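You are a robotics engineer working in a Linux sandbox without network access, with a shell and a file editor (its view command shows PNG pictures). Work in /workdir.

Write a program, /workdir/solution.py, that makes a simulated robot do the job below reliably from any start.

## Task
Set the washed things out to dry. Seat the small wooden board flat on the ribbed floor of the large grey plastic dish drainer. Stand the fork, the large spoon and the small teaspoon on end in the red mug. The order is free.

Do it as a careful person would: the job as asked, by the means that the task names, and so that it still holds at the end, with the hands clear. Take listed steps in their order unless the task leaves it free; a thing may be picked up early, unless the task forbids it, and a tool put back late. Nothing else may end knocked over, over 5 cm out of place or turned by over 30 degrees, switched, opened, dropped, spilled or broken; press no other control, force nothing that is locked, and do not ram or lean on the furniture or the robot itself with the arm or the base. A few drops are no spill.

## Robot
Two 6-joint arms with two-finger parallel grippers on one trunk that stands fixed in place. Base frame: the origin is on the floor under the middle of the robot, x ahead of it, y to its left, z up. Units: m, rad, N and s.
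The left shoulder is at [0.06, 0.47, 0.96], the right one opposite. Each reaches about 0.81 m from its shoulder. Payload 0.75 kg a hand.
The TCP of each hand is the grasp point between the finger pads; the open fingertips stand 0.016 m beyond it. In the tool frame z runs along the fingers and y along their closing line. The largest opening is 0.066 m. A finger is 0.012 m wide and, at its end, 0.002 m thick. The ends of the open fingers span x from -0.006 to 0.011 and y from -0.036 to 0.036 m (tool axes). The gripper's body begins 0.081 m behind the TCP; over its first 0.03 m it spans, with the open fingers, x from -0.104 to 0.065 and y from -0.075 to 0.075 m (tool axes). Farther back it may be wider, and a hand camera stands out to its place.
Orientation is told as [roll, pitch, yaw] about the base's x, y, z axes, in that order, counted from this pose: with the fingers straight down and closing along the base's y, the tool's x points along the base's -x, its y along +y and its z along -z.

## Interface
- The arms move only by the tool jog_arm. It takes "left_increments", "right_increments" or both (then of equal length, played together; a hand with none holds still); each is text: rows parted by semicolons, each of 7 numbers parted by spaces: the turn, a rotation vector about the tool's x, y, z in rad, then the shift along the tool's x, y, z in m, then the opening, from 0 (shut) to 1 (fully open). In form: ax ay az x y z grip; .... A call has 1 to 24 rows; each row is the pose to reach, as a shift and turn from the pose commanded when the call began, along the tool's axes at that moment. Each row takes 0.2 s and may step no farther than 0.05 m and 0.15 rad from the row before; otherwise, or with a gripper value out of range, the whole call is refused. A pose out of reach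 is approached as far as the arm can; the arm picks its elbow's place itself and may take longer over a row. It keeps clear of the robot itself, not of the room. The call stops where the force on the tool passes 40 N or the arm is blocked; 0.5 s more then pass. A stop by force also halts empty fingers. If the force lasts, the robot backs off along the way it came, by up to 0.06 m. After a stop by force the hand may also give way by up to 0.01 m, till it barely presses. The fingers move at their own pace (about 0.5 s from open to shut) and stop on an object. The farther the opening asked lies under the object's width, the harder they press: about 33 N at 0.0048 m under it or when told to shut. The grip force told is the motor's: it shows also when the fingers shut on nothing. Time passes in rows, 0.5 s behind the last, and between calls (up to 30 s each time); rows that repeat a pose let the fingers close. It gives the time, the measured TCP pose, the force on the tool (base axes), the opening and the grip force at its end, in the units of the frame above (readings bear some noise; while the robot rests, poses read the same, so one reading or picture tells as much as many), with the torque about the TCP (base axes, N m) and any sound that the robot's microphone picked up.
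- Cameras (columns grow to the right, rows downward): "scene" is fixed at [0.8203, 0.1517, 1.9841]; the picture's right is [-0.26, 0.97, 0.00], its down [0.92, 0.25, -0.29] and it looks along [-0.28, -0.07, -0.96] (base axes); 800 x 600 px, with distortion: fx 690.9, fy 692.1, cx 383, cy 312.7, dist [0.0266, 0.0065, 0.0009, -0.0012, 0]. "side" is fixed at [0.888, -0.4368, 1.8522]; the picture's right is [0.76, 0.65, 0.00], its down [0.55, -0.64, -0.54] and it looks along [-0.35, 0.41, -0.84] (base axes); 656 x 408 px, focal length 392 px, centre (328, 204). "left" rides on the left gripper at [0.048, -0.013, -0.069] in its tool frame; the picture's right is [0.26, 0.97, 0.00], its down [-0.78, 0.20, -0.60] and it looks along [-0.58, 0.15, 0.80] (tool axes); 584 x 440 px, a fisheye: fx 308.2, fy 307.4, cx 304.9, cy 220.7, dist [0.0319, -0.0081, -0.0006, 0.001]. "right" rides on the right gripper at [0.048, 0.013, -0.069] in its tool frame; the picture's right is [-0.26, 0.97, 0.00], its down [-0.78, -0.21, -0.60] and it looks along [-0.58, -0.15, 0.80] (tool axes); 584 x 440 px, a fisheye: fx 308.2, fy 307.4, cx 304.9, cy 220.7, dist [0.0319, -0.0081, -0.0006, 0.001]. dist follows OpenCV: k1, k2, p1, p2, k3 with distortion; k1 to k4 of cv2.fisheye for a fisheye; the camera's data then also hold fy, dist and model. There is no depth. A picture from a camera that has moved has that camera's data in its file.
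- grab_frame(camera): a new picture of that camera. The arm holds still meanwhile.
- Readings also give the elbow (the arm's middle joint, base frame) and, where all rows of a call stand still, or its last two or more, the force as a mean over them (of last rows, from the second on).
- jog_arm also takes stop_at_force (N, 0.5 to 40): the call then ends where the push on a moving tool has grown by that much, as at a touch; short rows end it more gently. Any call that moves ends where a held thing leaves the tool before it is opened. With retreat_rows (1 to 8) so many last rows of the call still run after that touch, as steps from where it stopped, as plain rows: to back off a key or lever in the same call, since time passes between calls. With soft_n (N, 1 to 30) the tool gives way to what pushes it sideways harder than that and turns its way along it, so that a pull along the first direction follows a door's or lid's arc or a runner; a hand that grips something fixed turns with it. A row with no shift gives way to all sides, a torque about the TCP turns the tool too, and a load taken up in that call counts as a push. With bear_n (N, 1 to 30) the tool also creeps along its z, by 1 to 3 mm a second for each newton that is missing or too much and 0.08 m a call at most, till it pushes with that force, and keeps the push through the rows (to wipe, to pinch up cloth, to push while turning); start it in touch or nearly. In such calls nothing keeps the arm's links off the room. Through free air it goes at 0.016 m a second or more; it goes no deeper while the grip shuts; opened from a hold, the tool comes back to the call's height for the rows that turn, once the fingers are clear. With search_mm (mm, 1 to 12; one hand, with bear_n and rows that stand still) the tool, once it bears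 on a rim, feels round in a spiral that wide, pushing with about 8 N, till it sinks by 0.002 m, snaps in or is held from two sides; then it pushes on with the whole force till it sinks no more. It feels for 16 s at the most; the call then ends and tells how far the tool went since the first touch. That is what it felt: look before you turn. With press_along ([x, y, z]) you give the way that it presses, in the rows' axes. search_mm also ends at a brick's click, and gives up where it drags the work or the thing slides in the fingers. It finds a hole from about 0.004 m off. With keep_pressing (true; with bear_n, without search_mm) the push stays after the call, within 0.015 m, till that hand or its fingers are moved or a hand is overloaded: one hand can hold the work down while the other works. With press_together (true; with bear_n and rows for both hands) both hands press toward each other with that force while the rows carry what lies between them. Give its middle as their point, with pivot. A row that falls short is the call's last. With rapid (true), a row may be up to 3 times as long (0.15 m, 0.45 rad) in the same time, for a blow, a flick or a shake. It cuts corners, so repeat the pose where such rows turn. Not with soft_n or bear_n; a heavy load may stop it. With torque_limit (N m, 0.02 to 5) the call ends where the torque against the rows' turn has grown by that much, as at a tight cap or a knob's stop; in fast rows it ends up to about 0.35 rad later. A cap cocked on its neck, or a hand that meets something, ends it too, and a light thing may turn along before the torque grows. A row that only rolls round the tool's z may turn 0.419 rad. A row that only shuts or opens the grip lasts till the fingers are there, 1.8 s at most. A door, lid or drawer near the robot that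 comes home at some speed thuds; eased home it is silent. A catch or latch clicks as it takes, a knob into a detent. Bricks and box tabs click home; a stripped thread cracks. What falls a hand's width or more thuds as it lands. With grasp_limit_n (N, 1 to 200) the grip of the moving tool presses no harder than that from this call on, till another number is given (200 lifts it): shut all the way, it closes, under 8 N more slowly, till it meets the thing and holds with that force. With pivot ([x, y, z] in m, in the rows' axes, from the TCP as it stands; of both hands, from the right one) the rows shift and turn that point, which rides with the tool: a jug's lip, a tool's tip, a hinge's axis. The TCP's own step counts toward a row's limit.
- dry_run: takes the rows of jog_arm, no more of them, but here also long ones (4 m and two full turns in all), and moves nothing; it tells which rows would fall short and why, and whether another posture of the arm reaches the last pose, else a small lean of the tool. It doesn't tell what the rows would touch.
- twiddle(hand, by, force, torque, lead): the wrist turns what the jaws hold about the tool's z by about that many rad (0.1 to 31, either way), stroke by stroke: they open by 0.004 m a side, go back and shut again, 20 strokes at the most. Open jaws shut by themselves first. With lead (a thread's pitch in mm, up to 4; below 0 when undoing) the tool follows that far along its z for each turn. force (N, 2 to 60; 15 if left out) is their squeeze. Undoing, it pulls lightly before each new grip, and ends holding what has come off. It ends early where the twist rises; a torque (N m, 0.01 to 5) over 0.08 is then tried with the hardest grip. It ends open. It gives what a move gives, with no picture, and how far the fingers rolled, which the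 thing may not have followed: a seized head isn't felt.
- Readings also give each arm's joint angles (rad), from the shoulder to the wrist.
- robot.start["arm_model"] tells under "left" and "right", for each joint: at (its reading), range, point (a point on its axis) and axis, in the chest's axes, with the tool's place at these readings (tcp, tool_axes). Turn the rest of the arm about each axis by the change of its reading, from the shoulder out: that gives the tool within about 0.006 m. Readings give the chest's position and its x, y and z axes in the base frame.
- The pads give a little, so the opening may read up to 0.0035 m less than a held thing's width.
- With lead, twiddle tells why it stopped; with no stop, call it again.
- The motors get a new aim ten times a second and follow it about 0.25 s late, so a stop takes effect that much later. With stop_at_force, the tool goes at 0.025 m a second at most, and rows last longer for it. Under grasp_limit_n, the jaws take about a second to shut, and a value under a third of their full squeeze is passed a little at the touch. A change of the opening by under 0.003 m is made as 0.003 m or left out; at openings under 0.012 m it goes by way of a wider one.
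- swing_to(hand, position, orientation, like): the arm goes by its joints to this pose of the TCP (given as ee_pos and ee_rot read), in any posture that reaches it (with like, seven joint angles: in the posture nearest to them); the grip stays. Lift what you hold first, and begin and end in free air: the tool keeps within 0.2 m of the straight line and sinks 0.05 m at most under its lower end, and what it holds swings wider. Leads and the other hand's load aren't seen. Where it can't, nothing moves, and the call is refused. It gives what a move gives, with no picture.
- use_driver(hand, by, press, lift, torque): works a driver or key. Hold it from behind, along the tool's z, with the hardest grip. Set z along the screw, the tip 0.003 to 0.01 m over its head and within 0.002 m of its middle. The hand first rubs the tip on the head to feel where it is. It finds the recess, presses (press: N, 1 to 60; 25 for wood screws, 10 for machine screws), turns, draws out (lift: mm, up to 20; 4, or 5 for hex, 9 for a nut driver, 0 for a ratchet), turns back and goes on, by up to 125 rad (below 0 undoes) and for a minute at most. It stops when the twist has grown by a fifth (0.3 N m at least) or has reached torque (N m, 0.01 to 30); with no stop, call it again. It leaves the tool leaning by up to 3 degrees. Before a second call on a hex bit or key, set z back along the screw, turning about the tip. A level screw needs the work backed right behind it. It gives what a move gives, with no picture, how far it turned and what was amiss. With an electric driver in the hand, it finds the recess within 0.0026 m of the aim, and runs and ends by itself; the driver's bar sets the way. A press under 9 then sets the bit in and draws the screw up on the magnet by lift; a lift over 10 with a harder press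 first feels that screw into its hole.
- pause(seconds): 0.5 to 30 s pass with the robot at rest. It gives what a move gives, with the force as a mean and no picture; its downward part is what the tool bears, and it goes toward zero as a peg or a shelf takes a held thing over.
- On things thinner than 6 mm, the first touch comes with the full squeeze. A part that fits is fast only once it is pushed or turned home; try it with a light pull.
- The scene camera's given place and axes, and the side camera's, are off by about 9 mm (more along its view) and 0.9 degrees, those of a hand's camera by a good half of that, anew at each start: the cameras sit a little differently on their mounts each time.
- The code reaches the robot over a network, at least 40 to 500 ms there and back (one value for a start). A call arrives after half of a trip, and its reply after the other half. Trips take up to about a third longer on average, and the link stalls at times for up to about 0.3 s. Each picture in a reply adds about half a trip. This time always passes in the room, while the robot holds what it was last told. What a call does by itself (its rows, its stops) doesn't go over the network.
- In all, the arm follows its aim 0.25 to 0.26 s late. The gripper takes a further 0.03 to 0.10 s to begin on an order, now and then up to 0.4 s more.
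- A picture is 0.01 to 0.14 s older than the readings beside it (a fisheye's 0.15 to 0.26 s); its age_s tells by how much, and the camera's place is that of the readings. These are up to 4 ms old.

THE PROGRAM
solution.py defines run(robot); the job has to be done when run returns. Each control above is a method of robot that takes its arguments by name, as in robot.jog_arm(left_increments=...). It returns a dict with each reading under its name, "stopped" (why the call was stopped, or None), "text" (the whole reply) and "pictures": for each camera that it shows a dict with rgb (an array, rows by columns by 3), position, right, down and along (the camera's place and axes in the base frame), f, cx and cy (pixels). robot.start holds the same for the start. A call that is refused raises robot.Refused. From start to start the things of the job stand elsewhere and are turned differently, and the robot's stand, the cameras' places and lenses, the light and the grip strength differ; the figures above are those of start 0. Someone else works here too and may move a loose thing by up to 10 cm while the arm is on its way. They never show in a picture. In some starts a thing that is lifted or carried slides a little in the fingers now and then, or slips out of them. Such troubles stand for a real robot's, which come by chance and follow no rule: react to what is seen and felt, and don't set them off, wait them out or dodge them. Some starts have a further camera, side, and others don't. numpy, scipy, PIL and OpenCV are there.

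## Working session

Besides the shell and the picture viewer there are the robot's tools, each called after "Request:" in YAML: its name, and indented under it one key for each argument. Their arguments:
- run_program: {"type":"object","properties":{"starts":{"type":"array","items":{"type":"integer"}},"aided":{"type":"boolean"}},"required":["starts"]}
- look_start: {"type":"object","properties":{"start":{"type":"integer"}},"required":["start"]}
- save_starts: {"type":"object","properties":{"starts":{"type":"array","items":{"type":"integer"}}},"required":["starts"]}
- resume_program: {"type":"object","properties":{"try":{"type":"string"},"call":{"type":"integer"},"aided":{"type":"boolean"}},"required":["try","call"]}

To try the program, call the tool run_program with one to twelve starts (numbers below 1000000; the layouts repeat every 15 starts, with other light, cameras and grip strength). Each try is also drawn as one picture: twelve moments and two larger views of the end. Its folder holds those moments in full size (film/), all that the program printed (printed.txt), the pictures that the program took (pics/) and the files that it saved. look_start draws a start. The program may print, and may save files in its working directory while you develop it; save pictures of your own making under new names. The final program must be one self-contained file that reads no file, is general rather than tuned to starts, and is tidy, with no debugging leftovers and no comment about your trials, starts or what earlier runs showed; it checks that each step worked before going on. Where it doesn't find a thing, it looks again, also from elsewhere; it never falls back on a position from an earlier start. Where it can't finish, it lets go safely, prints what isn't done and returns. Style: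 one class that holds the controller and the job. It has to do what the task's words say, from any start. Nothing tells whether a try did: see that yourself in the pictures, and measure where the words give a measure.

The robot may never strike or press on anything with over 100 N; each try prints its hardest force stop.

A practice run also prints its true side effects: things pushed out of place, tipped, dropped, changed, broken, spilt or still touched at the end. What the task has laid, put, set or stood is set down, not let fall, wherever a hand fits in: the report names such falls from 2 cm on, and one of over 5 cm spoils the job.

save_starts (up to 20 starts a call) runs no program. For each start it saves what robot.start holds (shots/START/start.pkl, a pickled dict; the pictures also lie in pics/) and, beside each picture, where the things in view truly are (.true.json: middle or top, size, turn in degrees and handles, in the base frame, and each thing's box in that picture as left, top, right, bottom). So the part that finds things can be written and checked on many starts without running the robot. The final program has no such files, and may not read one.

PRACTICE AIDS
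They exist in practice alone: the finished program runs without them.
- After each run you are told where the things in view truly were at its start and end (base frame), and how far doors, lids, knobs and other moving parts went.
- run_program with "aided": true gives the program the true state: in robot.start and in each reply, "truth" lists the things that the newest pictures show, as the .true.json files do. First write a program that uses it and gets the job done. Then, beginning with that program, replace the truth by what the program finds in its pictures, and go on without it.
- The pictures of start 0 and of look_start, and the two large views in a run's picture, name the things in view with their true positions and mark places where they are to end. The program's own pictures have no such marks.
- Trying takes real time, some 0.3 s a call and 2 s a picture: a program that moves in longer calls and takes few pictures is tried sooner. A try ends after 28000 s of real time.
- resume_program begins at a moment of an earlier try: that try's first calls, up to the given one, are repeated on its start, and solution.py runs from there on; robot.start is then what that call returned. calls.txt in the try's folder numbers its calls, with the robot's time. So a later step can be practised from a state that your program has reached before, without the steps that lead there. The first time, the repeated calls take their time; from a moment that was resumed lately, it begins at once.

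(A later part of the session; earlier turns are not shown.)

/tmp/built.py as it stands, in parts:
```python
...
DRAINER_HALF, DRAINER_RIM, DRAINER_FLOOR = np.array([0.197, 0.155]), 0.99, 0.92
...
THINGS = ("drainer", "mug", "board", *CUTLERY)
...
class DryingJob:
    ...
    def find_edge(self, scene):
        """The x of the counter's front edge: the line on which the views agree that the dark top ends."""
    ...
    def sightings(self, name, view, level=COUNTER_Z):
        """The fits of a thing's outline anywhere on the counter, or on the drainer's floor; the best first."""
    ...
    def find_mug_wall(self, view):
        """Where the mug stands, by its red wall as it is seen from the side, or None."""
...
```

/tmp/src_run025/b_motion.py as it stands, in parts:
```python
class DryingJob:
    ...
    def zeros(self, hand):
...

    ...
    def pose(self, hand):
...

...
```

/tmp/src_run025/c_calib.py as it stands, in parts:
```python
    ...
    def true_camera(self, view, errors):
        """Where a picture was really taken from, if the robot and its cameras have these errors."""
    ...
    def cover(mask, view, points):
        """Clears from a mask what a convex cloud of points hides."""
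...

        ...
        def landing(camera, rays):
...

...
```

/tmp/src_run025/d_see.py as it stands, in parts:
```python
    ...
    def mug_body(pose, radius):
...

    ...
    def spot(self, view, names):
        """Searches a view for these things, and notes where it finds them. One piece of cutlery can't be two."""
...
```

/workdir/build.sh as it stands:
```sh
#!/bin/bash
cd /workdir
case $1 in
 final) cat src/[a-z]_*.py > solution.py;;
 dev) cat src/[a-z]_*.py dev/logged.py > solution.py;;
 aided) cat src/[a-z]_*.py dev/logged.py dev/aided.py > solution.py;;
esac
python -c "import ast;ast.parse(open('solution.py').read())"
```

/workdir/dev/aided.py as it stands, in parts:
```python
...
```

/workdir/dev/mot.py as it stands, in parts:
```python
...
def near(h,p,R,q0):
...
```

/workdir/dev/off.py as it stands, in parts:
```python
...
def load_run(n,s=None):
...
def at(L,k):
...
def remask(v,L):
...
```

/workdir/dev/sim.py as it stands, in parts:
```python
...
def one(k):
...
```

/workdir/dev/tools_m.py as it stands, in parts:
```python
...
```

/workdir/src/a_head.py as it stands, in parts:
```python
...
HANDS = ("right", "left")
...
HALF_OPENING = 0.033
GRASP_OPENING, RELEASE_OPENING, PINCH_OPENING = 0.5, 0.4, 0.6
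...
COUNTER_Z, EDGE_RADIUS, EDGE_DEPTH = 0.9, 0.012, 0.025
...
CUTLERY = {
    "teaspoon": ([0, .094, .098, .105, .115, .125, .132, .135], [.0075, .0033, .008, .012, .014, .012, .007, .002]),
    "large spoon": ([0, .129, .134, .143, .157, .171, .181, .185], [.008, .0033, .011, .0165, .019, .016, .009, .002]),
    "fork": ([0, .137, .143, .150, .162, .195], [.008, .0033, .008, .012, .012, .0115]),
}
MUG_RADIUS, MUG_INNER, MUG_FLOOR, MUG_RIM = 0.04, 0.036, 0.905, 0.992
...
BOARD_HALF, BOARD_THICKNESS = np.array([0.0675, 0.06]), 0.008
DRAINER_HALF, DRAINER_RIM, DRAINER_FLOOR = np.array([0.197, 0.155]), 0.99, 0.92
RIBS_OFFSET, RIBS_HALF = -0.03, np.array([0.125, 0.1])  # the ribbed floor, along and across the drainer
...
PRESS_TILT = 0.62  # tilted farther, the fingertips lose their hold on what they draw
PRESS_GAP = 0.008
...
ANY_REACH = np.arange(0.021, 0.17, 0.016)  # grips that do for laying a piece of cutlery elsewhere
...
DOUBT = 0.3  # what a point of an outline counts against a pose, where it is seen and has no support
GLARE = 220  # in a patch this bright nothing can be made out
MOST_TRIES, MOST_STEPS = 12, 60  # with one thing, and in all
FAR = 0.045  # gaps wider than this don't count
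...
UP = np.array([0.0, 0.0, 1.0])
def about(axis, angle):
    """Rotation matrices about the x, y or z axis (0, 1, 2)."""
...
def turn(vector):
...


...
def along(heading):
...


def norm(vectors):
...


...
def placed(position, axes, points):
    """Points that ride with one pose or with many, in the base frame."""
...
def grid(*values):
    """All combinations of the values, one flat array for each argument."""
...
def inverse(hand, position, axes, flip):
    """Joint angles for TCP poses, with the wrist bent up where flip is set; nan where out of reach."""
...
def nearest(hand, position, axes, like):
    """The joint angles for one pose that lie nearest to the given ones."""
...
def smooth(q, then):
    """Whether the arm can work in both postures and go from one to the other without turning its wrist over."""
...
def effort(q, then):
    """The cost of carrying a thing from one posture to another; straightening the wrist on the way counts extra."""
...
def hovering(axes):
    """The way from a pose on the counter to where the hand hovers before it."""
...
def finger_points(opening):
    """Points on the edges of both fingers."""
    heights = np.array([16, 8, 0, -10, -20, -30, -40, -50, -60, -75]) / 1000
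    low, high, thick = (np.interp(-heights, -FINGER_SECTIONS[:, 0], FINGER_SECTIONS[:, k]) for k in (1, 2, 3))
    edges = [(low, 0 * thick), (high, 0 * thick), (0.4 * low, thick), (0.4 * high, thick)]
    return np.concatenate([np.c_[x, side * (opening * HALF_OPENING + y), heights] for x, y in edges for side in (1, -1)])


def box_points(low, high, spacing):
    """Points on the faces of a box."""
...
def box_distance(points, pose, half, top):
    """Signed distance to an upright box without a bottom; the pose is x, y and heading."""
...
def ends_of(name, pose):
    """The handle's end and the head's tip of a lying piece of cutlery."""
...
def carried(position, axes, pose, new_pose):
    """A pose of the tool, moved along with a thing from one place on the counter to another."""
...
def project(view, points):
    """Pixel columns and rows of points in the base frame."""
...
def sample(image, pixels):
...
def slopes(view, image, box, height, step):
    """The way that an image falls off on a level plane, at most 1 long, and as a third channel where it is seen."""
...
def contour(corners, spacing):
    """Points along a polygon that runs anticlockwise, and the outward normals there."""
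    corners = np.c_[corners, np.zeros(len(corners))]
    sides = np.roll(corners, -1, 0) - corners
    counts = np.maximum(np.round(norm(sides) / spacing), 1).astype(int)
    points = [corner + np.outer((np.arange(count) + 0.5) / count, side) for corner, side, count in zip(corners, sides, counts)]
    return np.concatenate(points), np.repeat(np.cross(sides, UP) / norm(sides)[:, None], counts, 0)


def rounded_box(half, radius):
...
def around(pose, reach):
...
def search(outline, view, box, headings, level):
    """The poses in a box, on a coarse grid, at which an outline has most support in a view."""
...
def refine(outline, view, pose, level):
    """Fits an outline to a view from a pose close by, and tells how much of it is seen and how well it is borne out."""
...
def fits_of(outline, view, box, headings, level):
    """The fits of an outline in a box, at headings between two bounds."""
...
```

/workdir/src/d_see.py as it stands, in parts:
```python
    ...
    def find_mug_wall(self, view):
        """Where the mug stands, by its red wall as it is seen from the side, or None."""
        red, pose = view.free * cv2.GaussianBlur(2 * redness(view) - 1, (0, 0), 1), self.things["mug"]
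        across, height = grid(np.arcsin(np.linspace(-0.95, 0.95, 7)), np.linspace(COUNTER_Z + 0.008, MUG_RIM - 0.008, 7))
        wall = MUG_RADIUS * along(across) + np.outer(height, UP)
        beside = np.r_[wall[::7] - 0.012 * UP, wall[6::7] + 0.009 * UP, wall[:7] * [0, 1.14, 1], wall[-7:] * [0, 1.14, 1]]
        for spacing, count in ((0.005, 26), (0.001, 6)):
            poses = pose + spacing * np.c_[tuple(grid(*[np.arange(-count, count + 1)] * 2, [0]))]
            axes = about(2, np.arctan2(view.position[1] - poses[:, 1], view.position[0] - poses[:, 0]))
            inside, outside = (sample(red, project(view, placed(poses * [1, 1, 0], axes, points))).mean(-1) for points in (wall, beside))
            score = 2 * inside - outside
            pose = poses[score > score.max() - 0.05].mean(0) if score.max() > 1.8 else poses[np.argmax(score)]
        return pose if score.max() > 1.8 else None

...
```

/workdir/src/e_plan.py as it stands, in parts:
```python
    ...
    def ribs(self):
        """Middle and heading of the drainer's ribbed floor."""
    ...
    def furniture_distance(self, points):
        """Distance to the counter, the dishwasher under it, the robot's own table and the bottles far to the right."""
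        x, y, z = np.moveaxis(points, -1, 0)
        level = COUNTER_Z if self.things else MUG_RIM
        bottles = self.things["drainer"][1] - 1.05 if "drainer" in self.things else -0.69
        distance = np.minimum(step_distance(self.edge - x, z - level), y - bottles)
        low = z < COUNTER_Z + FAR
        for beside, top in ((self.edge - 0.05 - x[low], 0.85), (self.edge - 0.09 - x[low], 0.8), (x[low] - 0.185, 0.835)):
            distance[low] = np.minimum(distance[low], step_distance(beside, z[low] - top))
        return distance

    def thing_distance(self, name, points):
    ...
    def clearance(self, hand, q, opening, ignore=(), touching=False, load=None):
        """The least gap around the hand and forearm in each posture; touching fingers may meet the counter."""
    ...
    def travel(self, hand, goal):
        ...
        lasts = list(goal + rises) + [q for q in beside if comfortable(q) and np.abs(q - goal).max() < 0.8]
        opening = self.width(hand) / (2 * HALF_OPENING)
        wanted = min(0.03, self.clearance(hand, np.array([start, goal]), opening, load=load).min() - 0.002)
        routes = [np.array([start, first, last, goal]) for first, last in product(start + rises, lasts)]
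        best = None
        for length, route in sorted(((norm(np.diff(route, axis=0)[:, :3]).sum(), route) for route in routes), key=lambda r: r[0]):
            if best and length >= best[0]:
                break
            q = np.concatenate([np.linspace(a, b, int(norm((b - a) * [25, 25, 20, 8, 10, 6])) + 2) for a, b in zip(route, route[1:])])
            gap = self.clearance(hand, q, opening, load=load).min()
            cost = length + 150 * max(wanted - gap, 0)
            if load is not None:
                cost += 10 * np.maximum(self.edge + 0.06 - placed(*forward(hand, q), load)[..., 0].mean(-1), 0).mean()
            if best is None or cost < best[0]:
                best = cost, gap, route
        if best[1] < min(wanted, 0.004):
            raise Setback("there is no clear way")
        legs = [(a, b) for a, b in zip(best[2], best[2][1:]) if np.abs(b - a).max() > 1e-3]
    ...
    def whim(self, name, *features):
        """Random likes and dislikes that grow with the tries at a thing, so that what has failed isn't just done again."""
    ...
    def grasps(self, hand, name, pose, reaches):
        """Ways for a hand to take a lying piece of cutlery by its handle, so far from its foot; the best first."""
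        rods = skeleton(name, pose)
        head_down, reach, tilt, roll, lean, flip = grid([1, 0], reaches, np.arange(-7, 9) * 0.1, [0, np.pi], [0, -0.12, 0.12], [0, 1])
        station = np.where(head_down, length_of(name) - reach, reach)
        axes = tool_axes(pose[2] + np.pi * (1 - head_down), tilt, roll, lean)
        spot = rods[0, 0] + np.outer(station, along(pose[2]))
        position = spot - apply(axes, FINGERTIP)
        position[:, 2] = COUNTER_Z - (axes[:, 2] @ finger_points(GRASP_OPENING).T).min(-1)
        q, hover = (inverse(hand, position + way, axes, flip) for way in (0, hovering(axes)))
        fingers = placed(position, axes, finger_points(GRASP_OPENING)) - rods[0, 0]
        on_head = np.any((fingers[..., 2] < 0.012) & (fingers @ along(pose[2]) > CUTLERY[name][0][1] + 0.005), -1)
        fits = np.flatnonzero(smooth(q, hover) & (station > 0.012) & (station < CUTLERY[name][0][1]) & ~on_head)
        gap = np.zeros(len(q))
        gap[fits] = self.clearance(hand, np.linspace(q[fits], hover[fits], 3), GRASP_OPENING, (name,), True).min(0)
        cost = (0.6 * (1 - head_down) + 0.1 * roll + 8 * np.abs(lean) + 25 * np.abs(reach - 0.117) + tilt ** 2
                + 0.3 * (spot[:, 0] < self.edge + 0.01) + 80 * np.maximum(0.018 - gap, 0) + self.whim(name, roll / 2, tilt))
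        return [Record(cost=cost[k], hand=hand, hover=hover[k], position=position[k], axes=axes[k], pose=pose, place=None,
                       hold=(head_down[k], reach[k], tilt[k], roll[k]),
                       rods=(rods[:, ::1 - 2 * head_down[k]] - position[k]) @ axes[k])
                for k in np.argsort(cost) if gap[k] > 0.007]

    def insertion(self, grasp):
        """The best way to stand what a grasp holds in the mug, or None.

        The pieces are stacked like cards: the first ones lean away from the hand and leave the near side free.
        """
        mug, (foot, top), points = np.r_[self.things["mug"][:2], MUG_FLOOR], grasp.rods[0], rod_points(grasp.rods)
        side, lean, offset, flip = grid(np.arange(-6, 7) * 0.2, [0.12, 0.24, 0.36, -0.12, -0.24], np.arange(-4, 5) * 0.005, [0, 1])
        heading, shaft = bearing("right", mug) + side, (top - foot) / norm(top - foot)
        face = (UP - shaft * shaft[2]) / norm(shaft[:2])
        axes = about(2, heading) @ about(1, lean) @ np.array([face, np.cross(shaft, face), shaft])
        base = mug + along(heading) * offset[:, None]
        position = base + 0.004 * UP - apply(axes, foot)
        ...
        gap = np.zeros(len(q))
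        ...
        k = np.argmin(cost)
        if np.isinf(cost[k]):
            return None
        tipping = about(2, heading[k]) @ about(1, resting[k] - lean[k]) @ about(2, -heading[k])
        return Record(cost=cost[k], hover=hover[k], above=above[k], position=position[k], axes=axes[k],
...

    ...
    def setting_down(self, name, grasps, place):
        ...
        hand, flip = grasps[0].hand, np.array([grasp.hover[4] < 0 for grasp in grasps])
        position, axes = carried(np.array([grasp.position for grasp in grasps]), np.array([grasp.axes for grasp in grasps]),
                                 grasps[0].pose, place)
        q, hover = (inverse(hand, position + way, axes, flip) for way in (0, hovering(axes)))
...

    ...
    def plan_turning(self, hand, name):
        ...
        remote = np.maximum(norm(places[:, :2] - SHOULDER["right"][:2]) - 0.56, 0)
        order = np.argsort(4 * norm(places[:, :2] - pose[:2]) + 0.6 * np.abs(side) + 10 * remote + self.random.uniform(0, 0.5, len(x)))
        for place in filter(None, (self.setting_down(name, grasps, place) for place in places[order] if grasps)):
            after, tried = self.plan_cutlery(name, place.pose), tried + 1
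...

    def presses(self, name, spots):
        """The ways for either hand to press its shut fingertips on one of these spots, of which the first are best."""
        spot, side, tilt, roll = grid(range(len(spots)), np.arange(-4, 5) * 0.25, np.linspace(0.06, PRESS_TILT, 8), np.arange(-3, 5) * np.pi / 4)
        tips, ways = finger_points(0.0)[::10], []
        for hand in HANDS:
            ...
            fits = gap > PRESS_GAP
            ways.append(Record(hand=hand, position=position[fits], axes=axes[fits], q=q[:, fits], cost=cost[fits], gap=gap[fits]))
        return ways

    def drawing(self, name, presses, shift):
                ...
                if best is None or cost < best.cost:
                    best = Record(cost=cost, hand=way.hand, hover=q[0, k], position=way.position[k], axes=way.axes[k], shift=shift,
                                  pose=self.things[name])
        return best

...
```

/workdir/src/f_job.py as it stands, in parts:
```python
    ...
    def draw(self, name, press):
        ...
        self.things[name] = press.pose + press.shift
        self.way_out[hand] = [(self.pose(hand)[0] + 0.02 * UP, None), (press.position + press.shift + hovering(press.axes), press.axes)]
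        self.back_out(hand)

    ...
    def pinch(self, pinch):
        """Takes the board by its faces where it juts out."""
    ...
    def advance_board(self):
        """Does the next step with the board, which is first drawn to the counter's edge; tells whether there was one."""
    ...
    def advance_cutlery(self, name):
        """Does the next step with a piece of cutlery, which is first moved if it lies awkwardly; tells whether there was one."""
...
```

```bash
cd /workdir; export PYTHONPATH=$PYTHONPATH:/workdir; rm -rf /tmp/src_pretidy; cp -r src /tmp/src_pretidy; python dev/sim.py "[1,2,3,5,2001,2004,1003,104]" v > /tmp/sim_before.txt 2>&1 &
cd /workdir; sleep 5; cat > /tmp/e.py <<'E'
import tools_m
from ed import *
def line(f,n,new,count=1):
    E.setdefault(f,[]).append((n,count,new))
E={}
A,B,C,D,P,J='a_head.py','b_motion.py','c_calib.py','d_see.py','e_plan.py','f_job.py'
line(A,67,'''    "right": [(0.6, 0.5, 1.06, 0.4, 0, -0.4), (0, 0.45, 1.1, 0, -1.2, 0.4), (0.1, 0.45, 1.1, 1, 0, 0.4),
              (0.3, 0.5, 1.1, 1, 0.4, -0.4), (0.6, 0.55, 1.1, 1, 1.2, -0.4), (0.5, 0.65, 1.1, 1, 2, 0.4),
              (0.1, 0.5, 1.08, 0.2, 2.8, 0.4)],
    "left": [(-0.9, 0.6, 1.06, 0.6, -0.4, 0.4), (-0.9, 0.45, 1.1, 1, -2.4, 0.4), (-0.5, 0.55, 1.08, 0.4, 0, -0.4),
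             (-0.7, 0.5, 1.1, 1, 0.4, 0.4), (-0.5, 0.6, 1.1, 1, 0.8, -0.4), (-0.6, 0.6, 1.1, 1, 2, -0.4),
             (-0.5, 0.5, 1.1, 0.2, 2.4, -0.4)],''',4)
line(A,213,'''    return np.concatenate([np.c_[x, side * (opening * HALF_OPENING + y), heights]
                           for x, y in edges for side in (1, -1)])''')
line(A,267,'''    head = np.array([handle + (stations[1] + 0.004) * along(pose[2]), tip])
    aside = max(widths) * along(pose[2] + np.pi / 2)''')
line(A,281,'''        widths = np.interp(stations, *CUTLERY[name])
        points = np.concatenate([np.c_[stations - stations[-1] / 2, side * widths, 0 * widths] for side in (1, -1)])''',2)
line(A,356,'''    burnt_out = cv2.erode(drawn, np.ones((5, 5))) >= GLARE
    seen = (cv2.erode(seen.astype(np.float32), np.ones((3, 3))) * ~burnt_out)[..., None]''')
line(A,366,'''    points = [corner + np.outer((np.arange(count) + 0.5) / count, side)
              for corner, side, count in zip(corners, sides, counts)]''')
line(A,395,'''    outer, outward = contour(rounded_box(DRAINER_HALF, 0.034), 0.01)
    inner, inward = contour(rounded_box(DRAINER_HALF - 0.015, 0.019), 0.01)''')
line(A,397,'''    return Record(points=np.r_[outer, inner], normals=np.r_[outward, -inward], image=whiteness, step=0.005,
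                  parts=np.repeat([0, 1], [len(outer), len(inner)]), low=rim, high=rim, shaded=False, sweep=2.0)''',2)
line(A,408,'''    wider = np.add(box, half * step * np.array([-1, 1, -1, 1]))
    field = slopes(view, outline.image(view), wider, level + np.mean(outline.high), step)''')
line(A,411,'''        template, axes = np.zeros((2 * half + 1, 2 * half + 1, 3), np.float32), about(2, heading)
        cells = np.round((outline.points @ axes.T)[:, :2] / step + half).astype(int)
        np.add.at(template, tuple(cells.T), outline.normals @ axes.T - DOUBT * UP)''',2)
line(A,452,'''    poses = search(outline, view, box, np.linspace(*headings, count), level)
    return [refine(outline, view, pose, level) for pose in poses]''')
line(B,102,'''            pose = start + (position - start) * share, start_axes @ turn(rotation * share)
            path.append(nearest(hand, *pose, path[-1]))''')
line(C,97,'''            gaps = [landing(self.true_camera(view, errors), own) - landing(overhead, theirs)
                    for view, own, theirs in matches]''')
line(D,11,'''            rounded, face = EDGE_RADIUS * (1 - np.tan(steepness / 2)), EDGE_DEPTH / np.tan(steepness)
            seen_at = places + np.where(steepness < np.pi / 2, rounded, face)''')
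line(D,19,'''        view = Record(**vars(view))
        view.free, view.front = view.free.copy(), self.edge + 0.004 if level == COUNTER_Z else 0.0''')
line(D,23,'''            pose, half = self.things["board"], BOARD_HALF + 0.003
            corners = box_points(np.r_[-half, COUNTER_Z], np.r_[half, COUNTER_Z + BOARD_THICKNESS], 1)
            self.cover(view.free, view, placed(pose * [1, 1, 0], about(2, pose[2]), corners))''',2)
line(D,27,'''            bottom = rim * [0.9, 0.85, COUNTER_Z / DRAINER_RIM]
            self.cover(view.free, view, placed(pose * [1, 1, 0], about(2, pose[2]), np.r_[rim, bottom]))''')
line(D,52,'''        shaft, drainer = np.linspace(*ends_of(name, pose), 12), self.things.get("drainer")
        if drainer is not None and box_distance(shaft, drainer, DRAINER_HALF, DRAINER_RIM).min() < 0.02:''',2)
line(D,57,'''        mug = self.mug_body(self.things["mug"], MUG_RADIUS + 0.008)
        clear, beyond = np.ones((2, *view.free.shape), np.float32)''')
line(D,67,'''        area = box if level == COUNTER_Z else around(self.ribs(), 0.08)
        fits = [fit for headings in ranges for fit in fits_of(outline, shown, area, headings, level)]''',2)
line(D,76,'''        headings = near[2] + np.sign(outline.sweep) * np.array([-0.2, 0.2])
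        fits = fits_of(outline, shown, around(near, 0.03), headings, level) + [refine(outline, shown, near, level)]
        fit = max(fits, key=lambda fit: fit.support - 100 * norm(fit.pose[:2] - near[:2]))''',2)
line(D,83,'''        across, height = grid(np.arcsin(np.linspace(-0.95, 0.95, 7)),
                              np.linspace(COUNTER_Z + 0.008, MUG_RIM - 0.008, 7))''')
line(D,85,'''        beside = np.r_[wall[::7] - 0.012 * UP, wall[6::7] + 0.009 * UP, np.r_[wall[:7], wall[-7:]] * [0, 1.14, 1]]''')
line(D,89,'''            inside, outside = (sample(red, project(view, placed(poses * [1, 1, 0], axes, points))).mean(-1)
                               for points in (wall, beside))''')
line(D,98,'''            for rods in self.standing.values():
                rods[..., :2] += (pose - self.things[name])[:2]''')
line(P,15,'''        for beside, top in ((self.edge - 0.05 - x[low], 0.85), (self.edge - 0.09 - x[low], 0.8),
                            (x[low] - 0.185, 0.835)):''')
line(P,67,'''        lengths = [norm(np.diff(route, axis=0)[:, :3]).sum() for route in routes]
        for length, route in sorted(zip(lengths, routes), key=lambda pair: pair[0]):''')
line(P,70,'''            q = np.concatenate([np.linspace(a, b, int(norm((b - a) * [25, 25, 20, 8, 10, 6])) + 2)
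                                for a, b in zip(route, route[1:])])''')
line(P,97,'''        """A posture in which the hand's camera sees a place between the fingers, about as far and tilted as asked."""
        distances, tilts, sides = grid(distance + np.arange(0, 0.3, 0.04), np.arange(-0.3, 1.3, 0.15),
                                       np.arange(-4, 5) * 0.3)''',2)
line(P,110,'''        """Random likes and dislikes that grow with the tries at a thing, so that a failure isn't just repeated."""''')
line(P,117,'''        head_down, reach, tilt, roll, lean, flip = grid([1, 0], reaches, np.arange(-7, 9) * 0.1, [0, np.pi],
                                                        [0, -0.12, 0.12], [0, 1])''')
line(P,130,'''                + 0.3 * (spot[:, 0] < self.edge + 0.01) + 80 * np.maximum(0.018 - gap, 0)
                + self.whim(name, roll / 2, tilt))
        return [Record(cost=cost[k], hand=hand, hover=hover[k], position=position[k], axes=axes[k], pose=pose,
                       place=None, hold=(head_down[k], reach[k], tilt[k], roll[k]),''',3)
line(P,142,'''        side, lean, offset, flip = grid(np.arange(-6, 7) * 0.2, [0.12, 0.24, 0.36, -0.12, -0.24],
                                        np.arange(-4, 5) * 0.005, [0, 1])''')
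line(P,157,'''        others = np.full(len(fits), FAR)
        for name in self.standing:
            others = np.minimum(others, self.thing_distance(name, way).min((0, 2)))''')
line(P,194,'''        position, axes = carried(np.array([grasp.position for grasp in grasps]),
                                 np.array([grasp.axes for grasp in grasps]), grasps[0].pose, place)''',2)
line(P,216,'''        order = np.argsort(4 * norm(places[:, :2] - pose[:2]) + 0.6 * np.abs(side) + 10 * remote
                           + self.random.uniform(0, 0.5, len(x)))''')
line(P,228,'''        spot, side, tilt, roll = grid(range(len(spots)), np.arange(-4, 5) * 0.25, np.linspace(0.06, PRESS_TILT, 8),
                                      np.arange(-3, 5) * np.pi / 4)''')
line(P,242,'''            ways.append(Record(hand=hand, position=position[fits], axes=axes[fits], q=q[:, fits], cost=cost[fits],
                               gap=gap[fits]))''')
line(P,249,'''            ends = shift / 2, shift, shift + hovering(way.axes)
            q = np.r_[way.q, [inverse(way.hand, way.position + end, way.axes, False) for end in ends]]
            over_counter = way.position[:, 0] + min(shift[0], 0) > self.edge + 0.014
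            fits = np.flatnonzero(smooth(q[1:], q[:-1]).all(0) & over_counter)''',3)
line(P,254,'''            costs = way.cost[fits] + 60 * np.maximum(0.022 - gap, 0)
            for k, cost in zip(fits[gap > PRESS_GAP], costs[gap > PRESS_GAP]):''')
line(P,256,'''                    best = Record(cost=cost, hand=way.hand, hover=q[0, k], position=way.position[k], axes=way.axes[k],
                                  shift=shift, pose=self.things[name])''',2)
line(P,264,'''        for extra, hand in zip((2.5, 4.5), HANDS):
            costs += [extra + 0.3 * grasp.cost for grasp in self.grasps(hand, name, pose, ANY_REACH)[:1]]''')
line(P,272,'''        spots = ends_of(name, pose)[0] + np.outer(stations, along(pose[2])) + np.outer(heights, UP)
        presses = self.presses(name, spots)''')
line(P,282,'''        """Ways for the left hand to take the board by its faces where it juts over the counter's edge; best first."""''')
line(P,295,'''        gap[fits] = self.clearance("left", np.array([q, back, lifted])[:, fits], PINCH_OPENING, ("board",)).min(0)''')
line(P,321,'''        cost = (np.abs(turned) + 15 * np.abs(beyond + 0.01) + 15 * height + 1.5 * (height > 0.03)
                + effort(pinch.back, q[0]))''')
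line(P,323,'''        on_ribs = box_distance(corners, ribs, RIBS_HALF, 2.0).max(-1) < 0.003
        fits = np.flatnonzero(smooth(q[1:], q[:-1]).all(0) & on_ribs)''')
line(P,327,'''        gap, opened = np.zeros(len(slope)), np.r_[[(q[2] + q[3]) / 2], q[3:]]
        gap[fits] = np.minimum(self.clearance("left", q[:3, fits], RELEASE_OPENING, ("board",)).min(0),
                               self.clearance("left", opened[:, fits], 1.0, ("board",)).min(0))''',3)
line(P,332,'''        if np.isinf(cost[k]):
            return None
        return Record(cost=cost[k], entry=q[0, k], poses=[(positions[k], axes[k]) for positions, axes in poses])''')
line(P,356,'''                        goal = corner if aside and corner[0] == pose[0] else place
                        options.append((after.total + 12 * abs(aside), goal - pose))''')
line(J,93,'''        self.way_out[hand] = [(self.pose(hand)[0] + 0.02 * UP, None),
                              (press.position + press.shift + hovering(press.axes), press.axes)]''')
line(J,181,'''        """Does the next step with the board, which is first drawn to the edge; tells whether there was one."""''')
line(J,194,'''        """Does the next step with a piece, which is first moved if it lies awkwardly; tells whether there was one."""''')
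line(J,215,'''            pieces = self.things.keys() & CUTLERY.keys()
            waiting += sorted(pieces, key=lambda name: norm((self.things[name] - self.things["mug"])[:2]))''')
line(J,218,'''            if self.tries[name] > MOST_TRIES:
                continue
            if self.advance_board() if name == "board" else self.advance_cutlery(name):''')
line(J,280,'''        print("Not done: " + "; ".join(undone) if undone else "Done: the board and the cutlery are set out to dry.")''')
for f,edits in E.items():
    L=open('/tmp/src_pretidy/'+f).read().split('\n')
    for n,c,new in sorted(edits,reverse=True): L[n-1:n-1+c]=new.split('\n')
    s='\n'.join(L)
    if f==C: s=s.rstrip('\n')+'\n'
    open('src/'+f,'w').write(s)
E
wait; python /tmp/e.py; head -3 src/d_see.py; tail -3 src/b_motion.py;  head -2 src/c_calib.py; diff -r /tmp/src_pretidy src | grep '^<' | awk 'length<=122' ; ./build.sh final; awk 'length>120{print NR": "$0}' solution.py
```

```text
    # ---- Seeing -------------------------------------------------------------------------------------------

    def width(self, hand):
        return self.readings[hand + "_width"]

    # ---- Cameras and calibration --------------------------------------------------------------------------

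<               (.6, .55, 1.1, 1, 1.2, -.4), (.5, .65, 1.1, 1, 2, .4), (.1, .5, 1.08, .2, 2.8, .4)],
<     "left": [(-.9, .6, 1.06, .6, -.4, .4), (-.9, .45, 1.1, 1, -2.4, .4), (-.5, .55, 1.08, .4, 0, -.4),
<                                  for side in (1, -1)])
<                   image=whiteness, step=0.005, low=rim, high=rim, shaded=False, sweep=2.0)
< 
<         shaft = np.linspace(*ends_of(name, pose), 12)
<         fits = [fit for headings in ranges
<                        hold=(head_down[k], reach[k], tilt[k], roll[k]),
<                                  grasps[0].pose, place)
<             q = np.r_[way.q, ends]
<                                   pose=self.things[name])
<         gap = np.zeros(len(slope))
```

```bash
cd /workdir; export PYTHONPATH=$PYTHONPATH:/workdir; python dev/sim.py "[1,2,3,5,2001,2004,1003,104]" v > /tmp/sim_after.txt 2>&1; diff <(sed -E 's/ [0-9]+s / /; s/cpu.*//' /tmp/sim_before.txt) <(sed -E 's/ [0-9]+s / /; s/cpu.*//' /tmp/sim_after.txt) && echo same; tail -1 /tmp/sim_after.txt; cat > /tmp/eq.py <<'E'
import tools_m,glob
from off import *
G={}; exec(''.join(open(f).read() for f in sorted(glob.glob('/tmp/src_pretidy/[a-z]_*.py'))),G)
worst=0
for s in (32,36):
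    L=load_run(25,s); V=[v for v in L['views'] if v.tag.startswith('survey') or v.camera=='left' and v.tag.startswith('stand')]
    for v in V[::2]+[v for v in V if v.camera=='left']:
        j=remask(v,L); k=G['DryingJob'](j.robot); k.__dict__.update(j.__dict__); k.things=dict(j.things); k.standing={a:b.copy() for a,b in j.standing.items()}
        if v.camera=='left' and v.tag.startswith('stand'): print('wall',j.find_mug_wall(v),k.find_mug_wall(v)); continue
        j.spot(v,THINGS); k.spot(v,THINGS); assert j.things.keys()==k.things.keys() and j.standing.keys()==k.standing.keys()
        worst=max([worst]+[np.abs(j.things[n]-k.things[n]).max() for n in j.things]+[np.abs(j.standing[n]-k.standing[n]).max() for n in j.standing])
        if 'drainer' in j.things: assert len(j.sightings('board',v,DRAINER_FLOOR))==len(k.sightings('board',v,DRAINER_FLOOR))
    v=L['views'][0]; j=remask(v,L); k=G['DryingJob'](j.robot); k.__dict__.update(j.__dict__); print(j.find_edge(v),k.find_edge(v))
print(worst)
E
python /tmp/eq.py
```

```text
same
fail 1 of 8 mean steps 8.375 cpu 9.969231590875001
wall [ 0.509 -0.22   0.   ] [ 0.509 -0.22   0.   ]
0.4515000000000001 0.4515000000000001
0.4515000000000001 0.4515000000000001
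0
```

```bash
cd /workdir; cut -c1-200 /tmp/sim_after.txt | grep -v "\[\] [0-9]* [0-9]*s \[\]"; ./build.sh final; md5sum solution.py; tail -5 solution.py
```

```text
1003 ['large spoon'] 6 8s [] ['draw board l [-9.  0.]', 'lay', 'take teasp r [1.0, 0.1', 'stand', 'take fork r [1.0, 0.12', 'stand']
fail 1 of 8 mean steps 8.375 cpu 9.969231590875001
5b033b36f71b6a60adfdabd404dcace5  solution.py
        print("Not done: " + "; ".join(undone) if undone else "Done: the board and the cutlery are set out to dry.")


def run(robot):
    DryingJob(robot).run()
```

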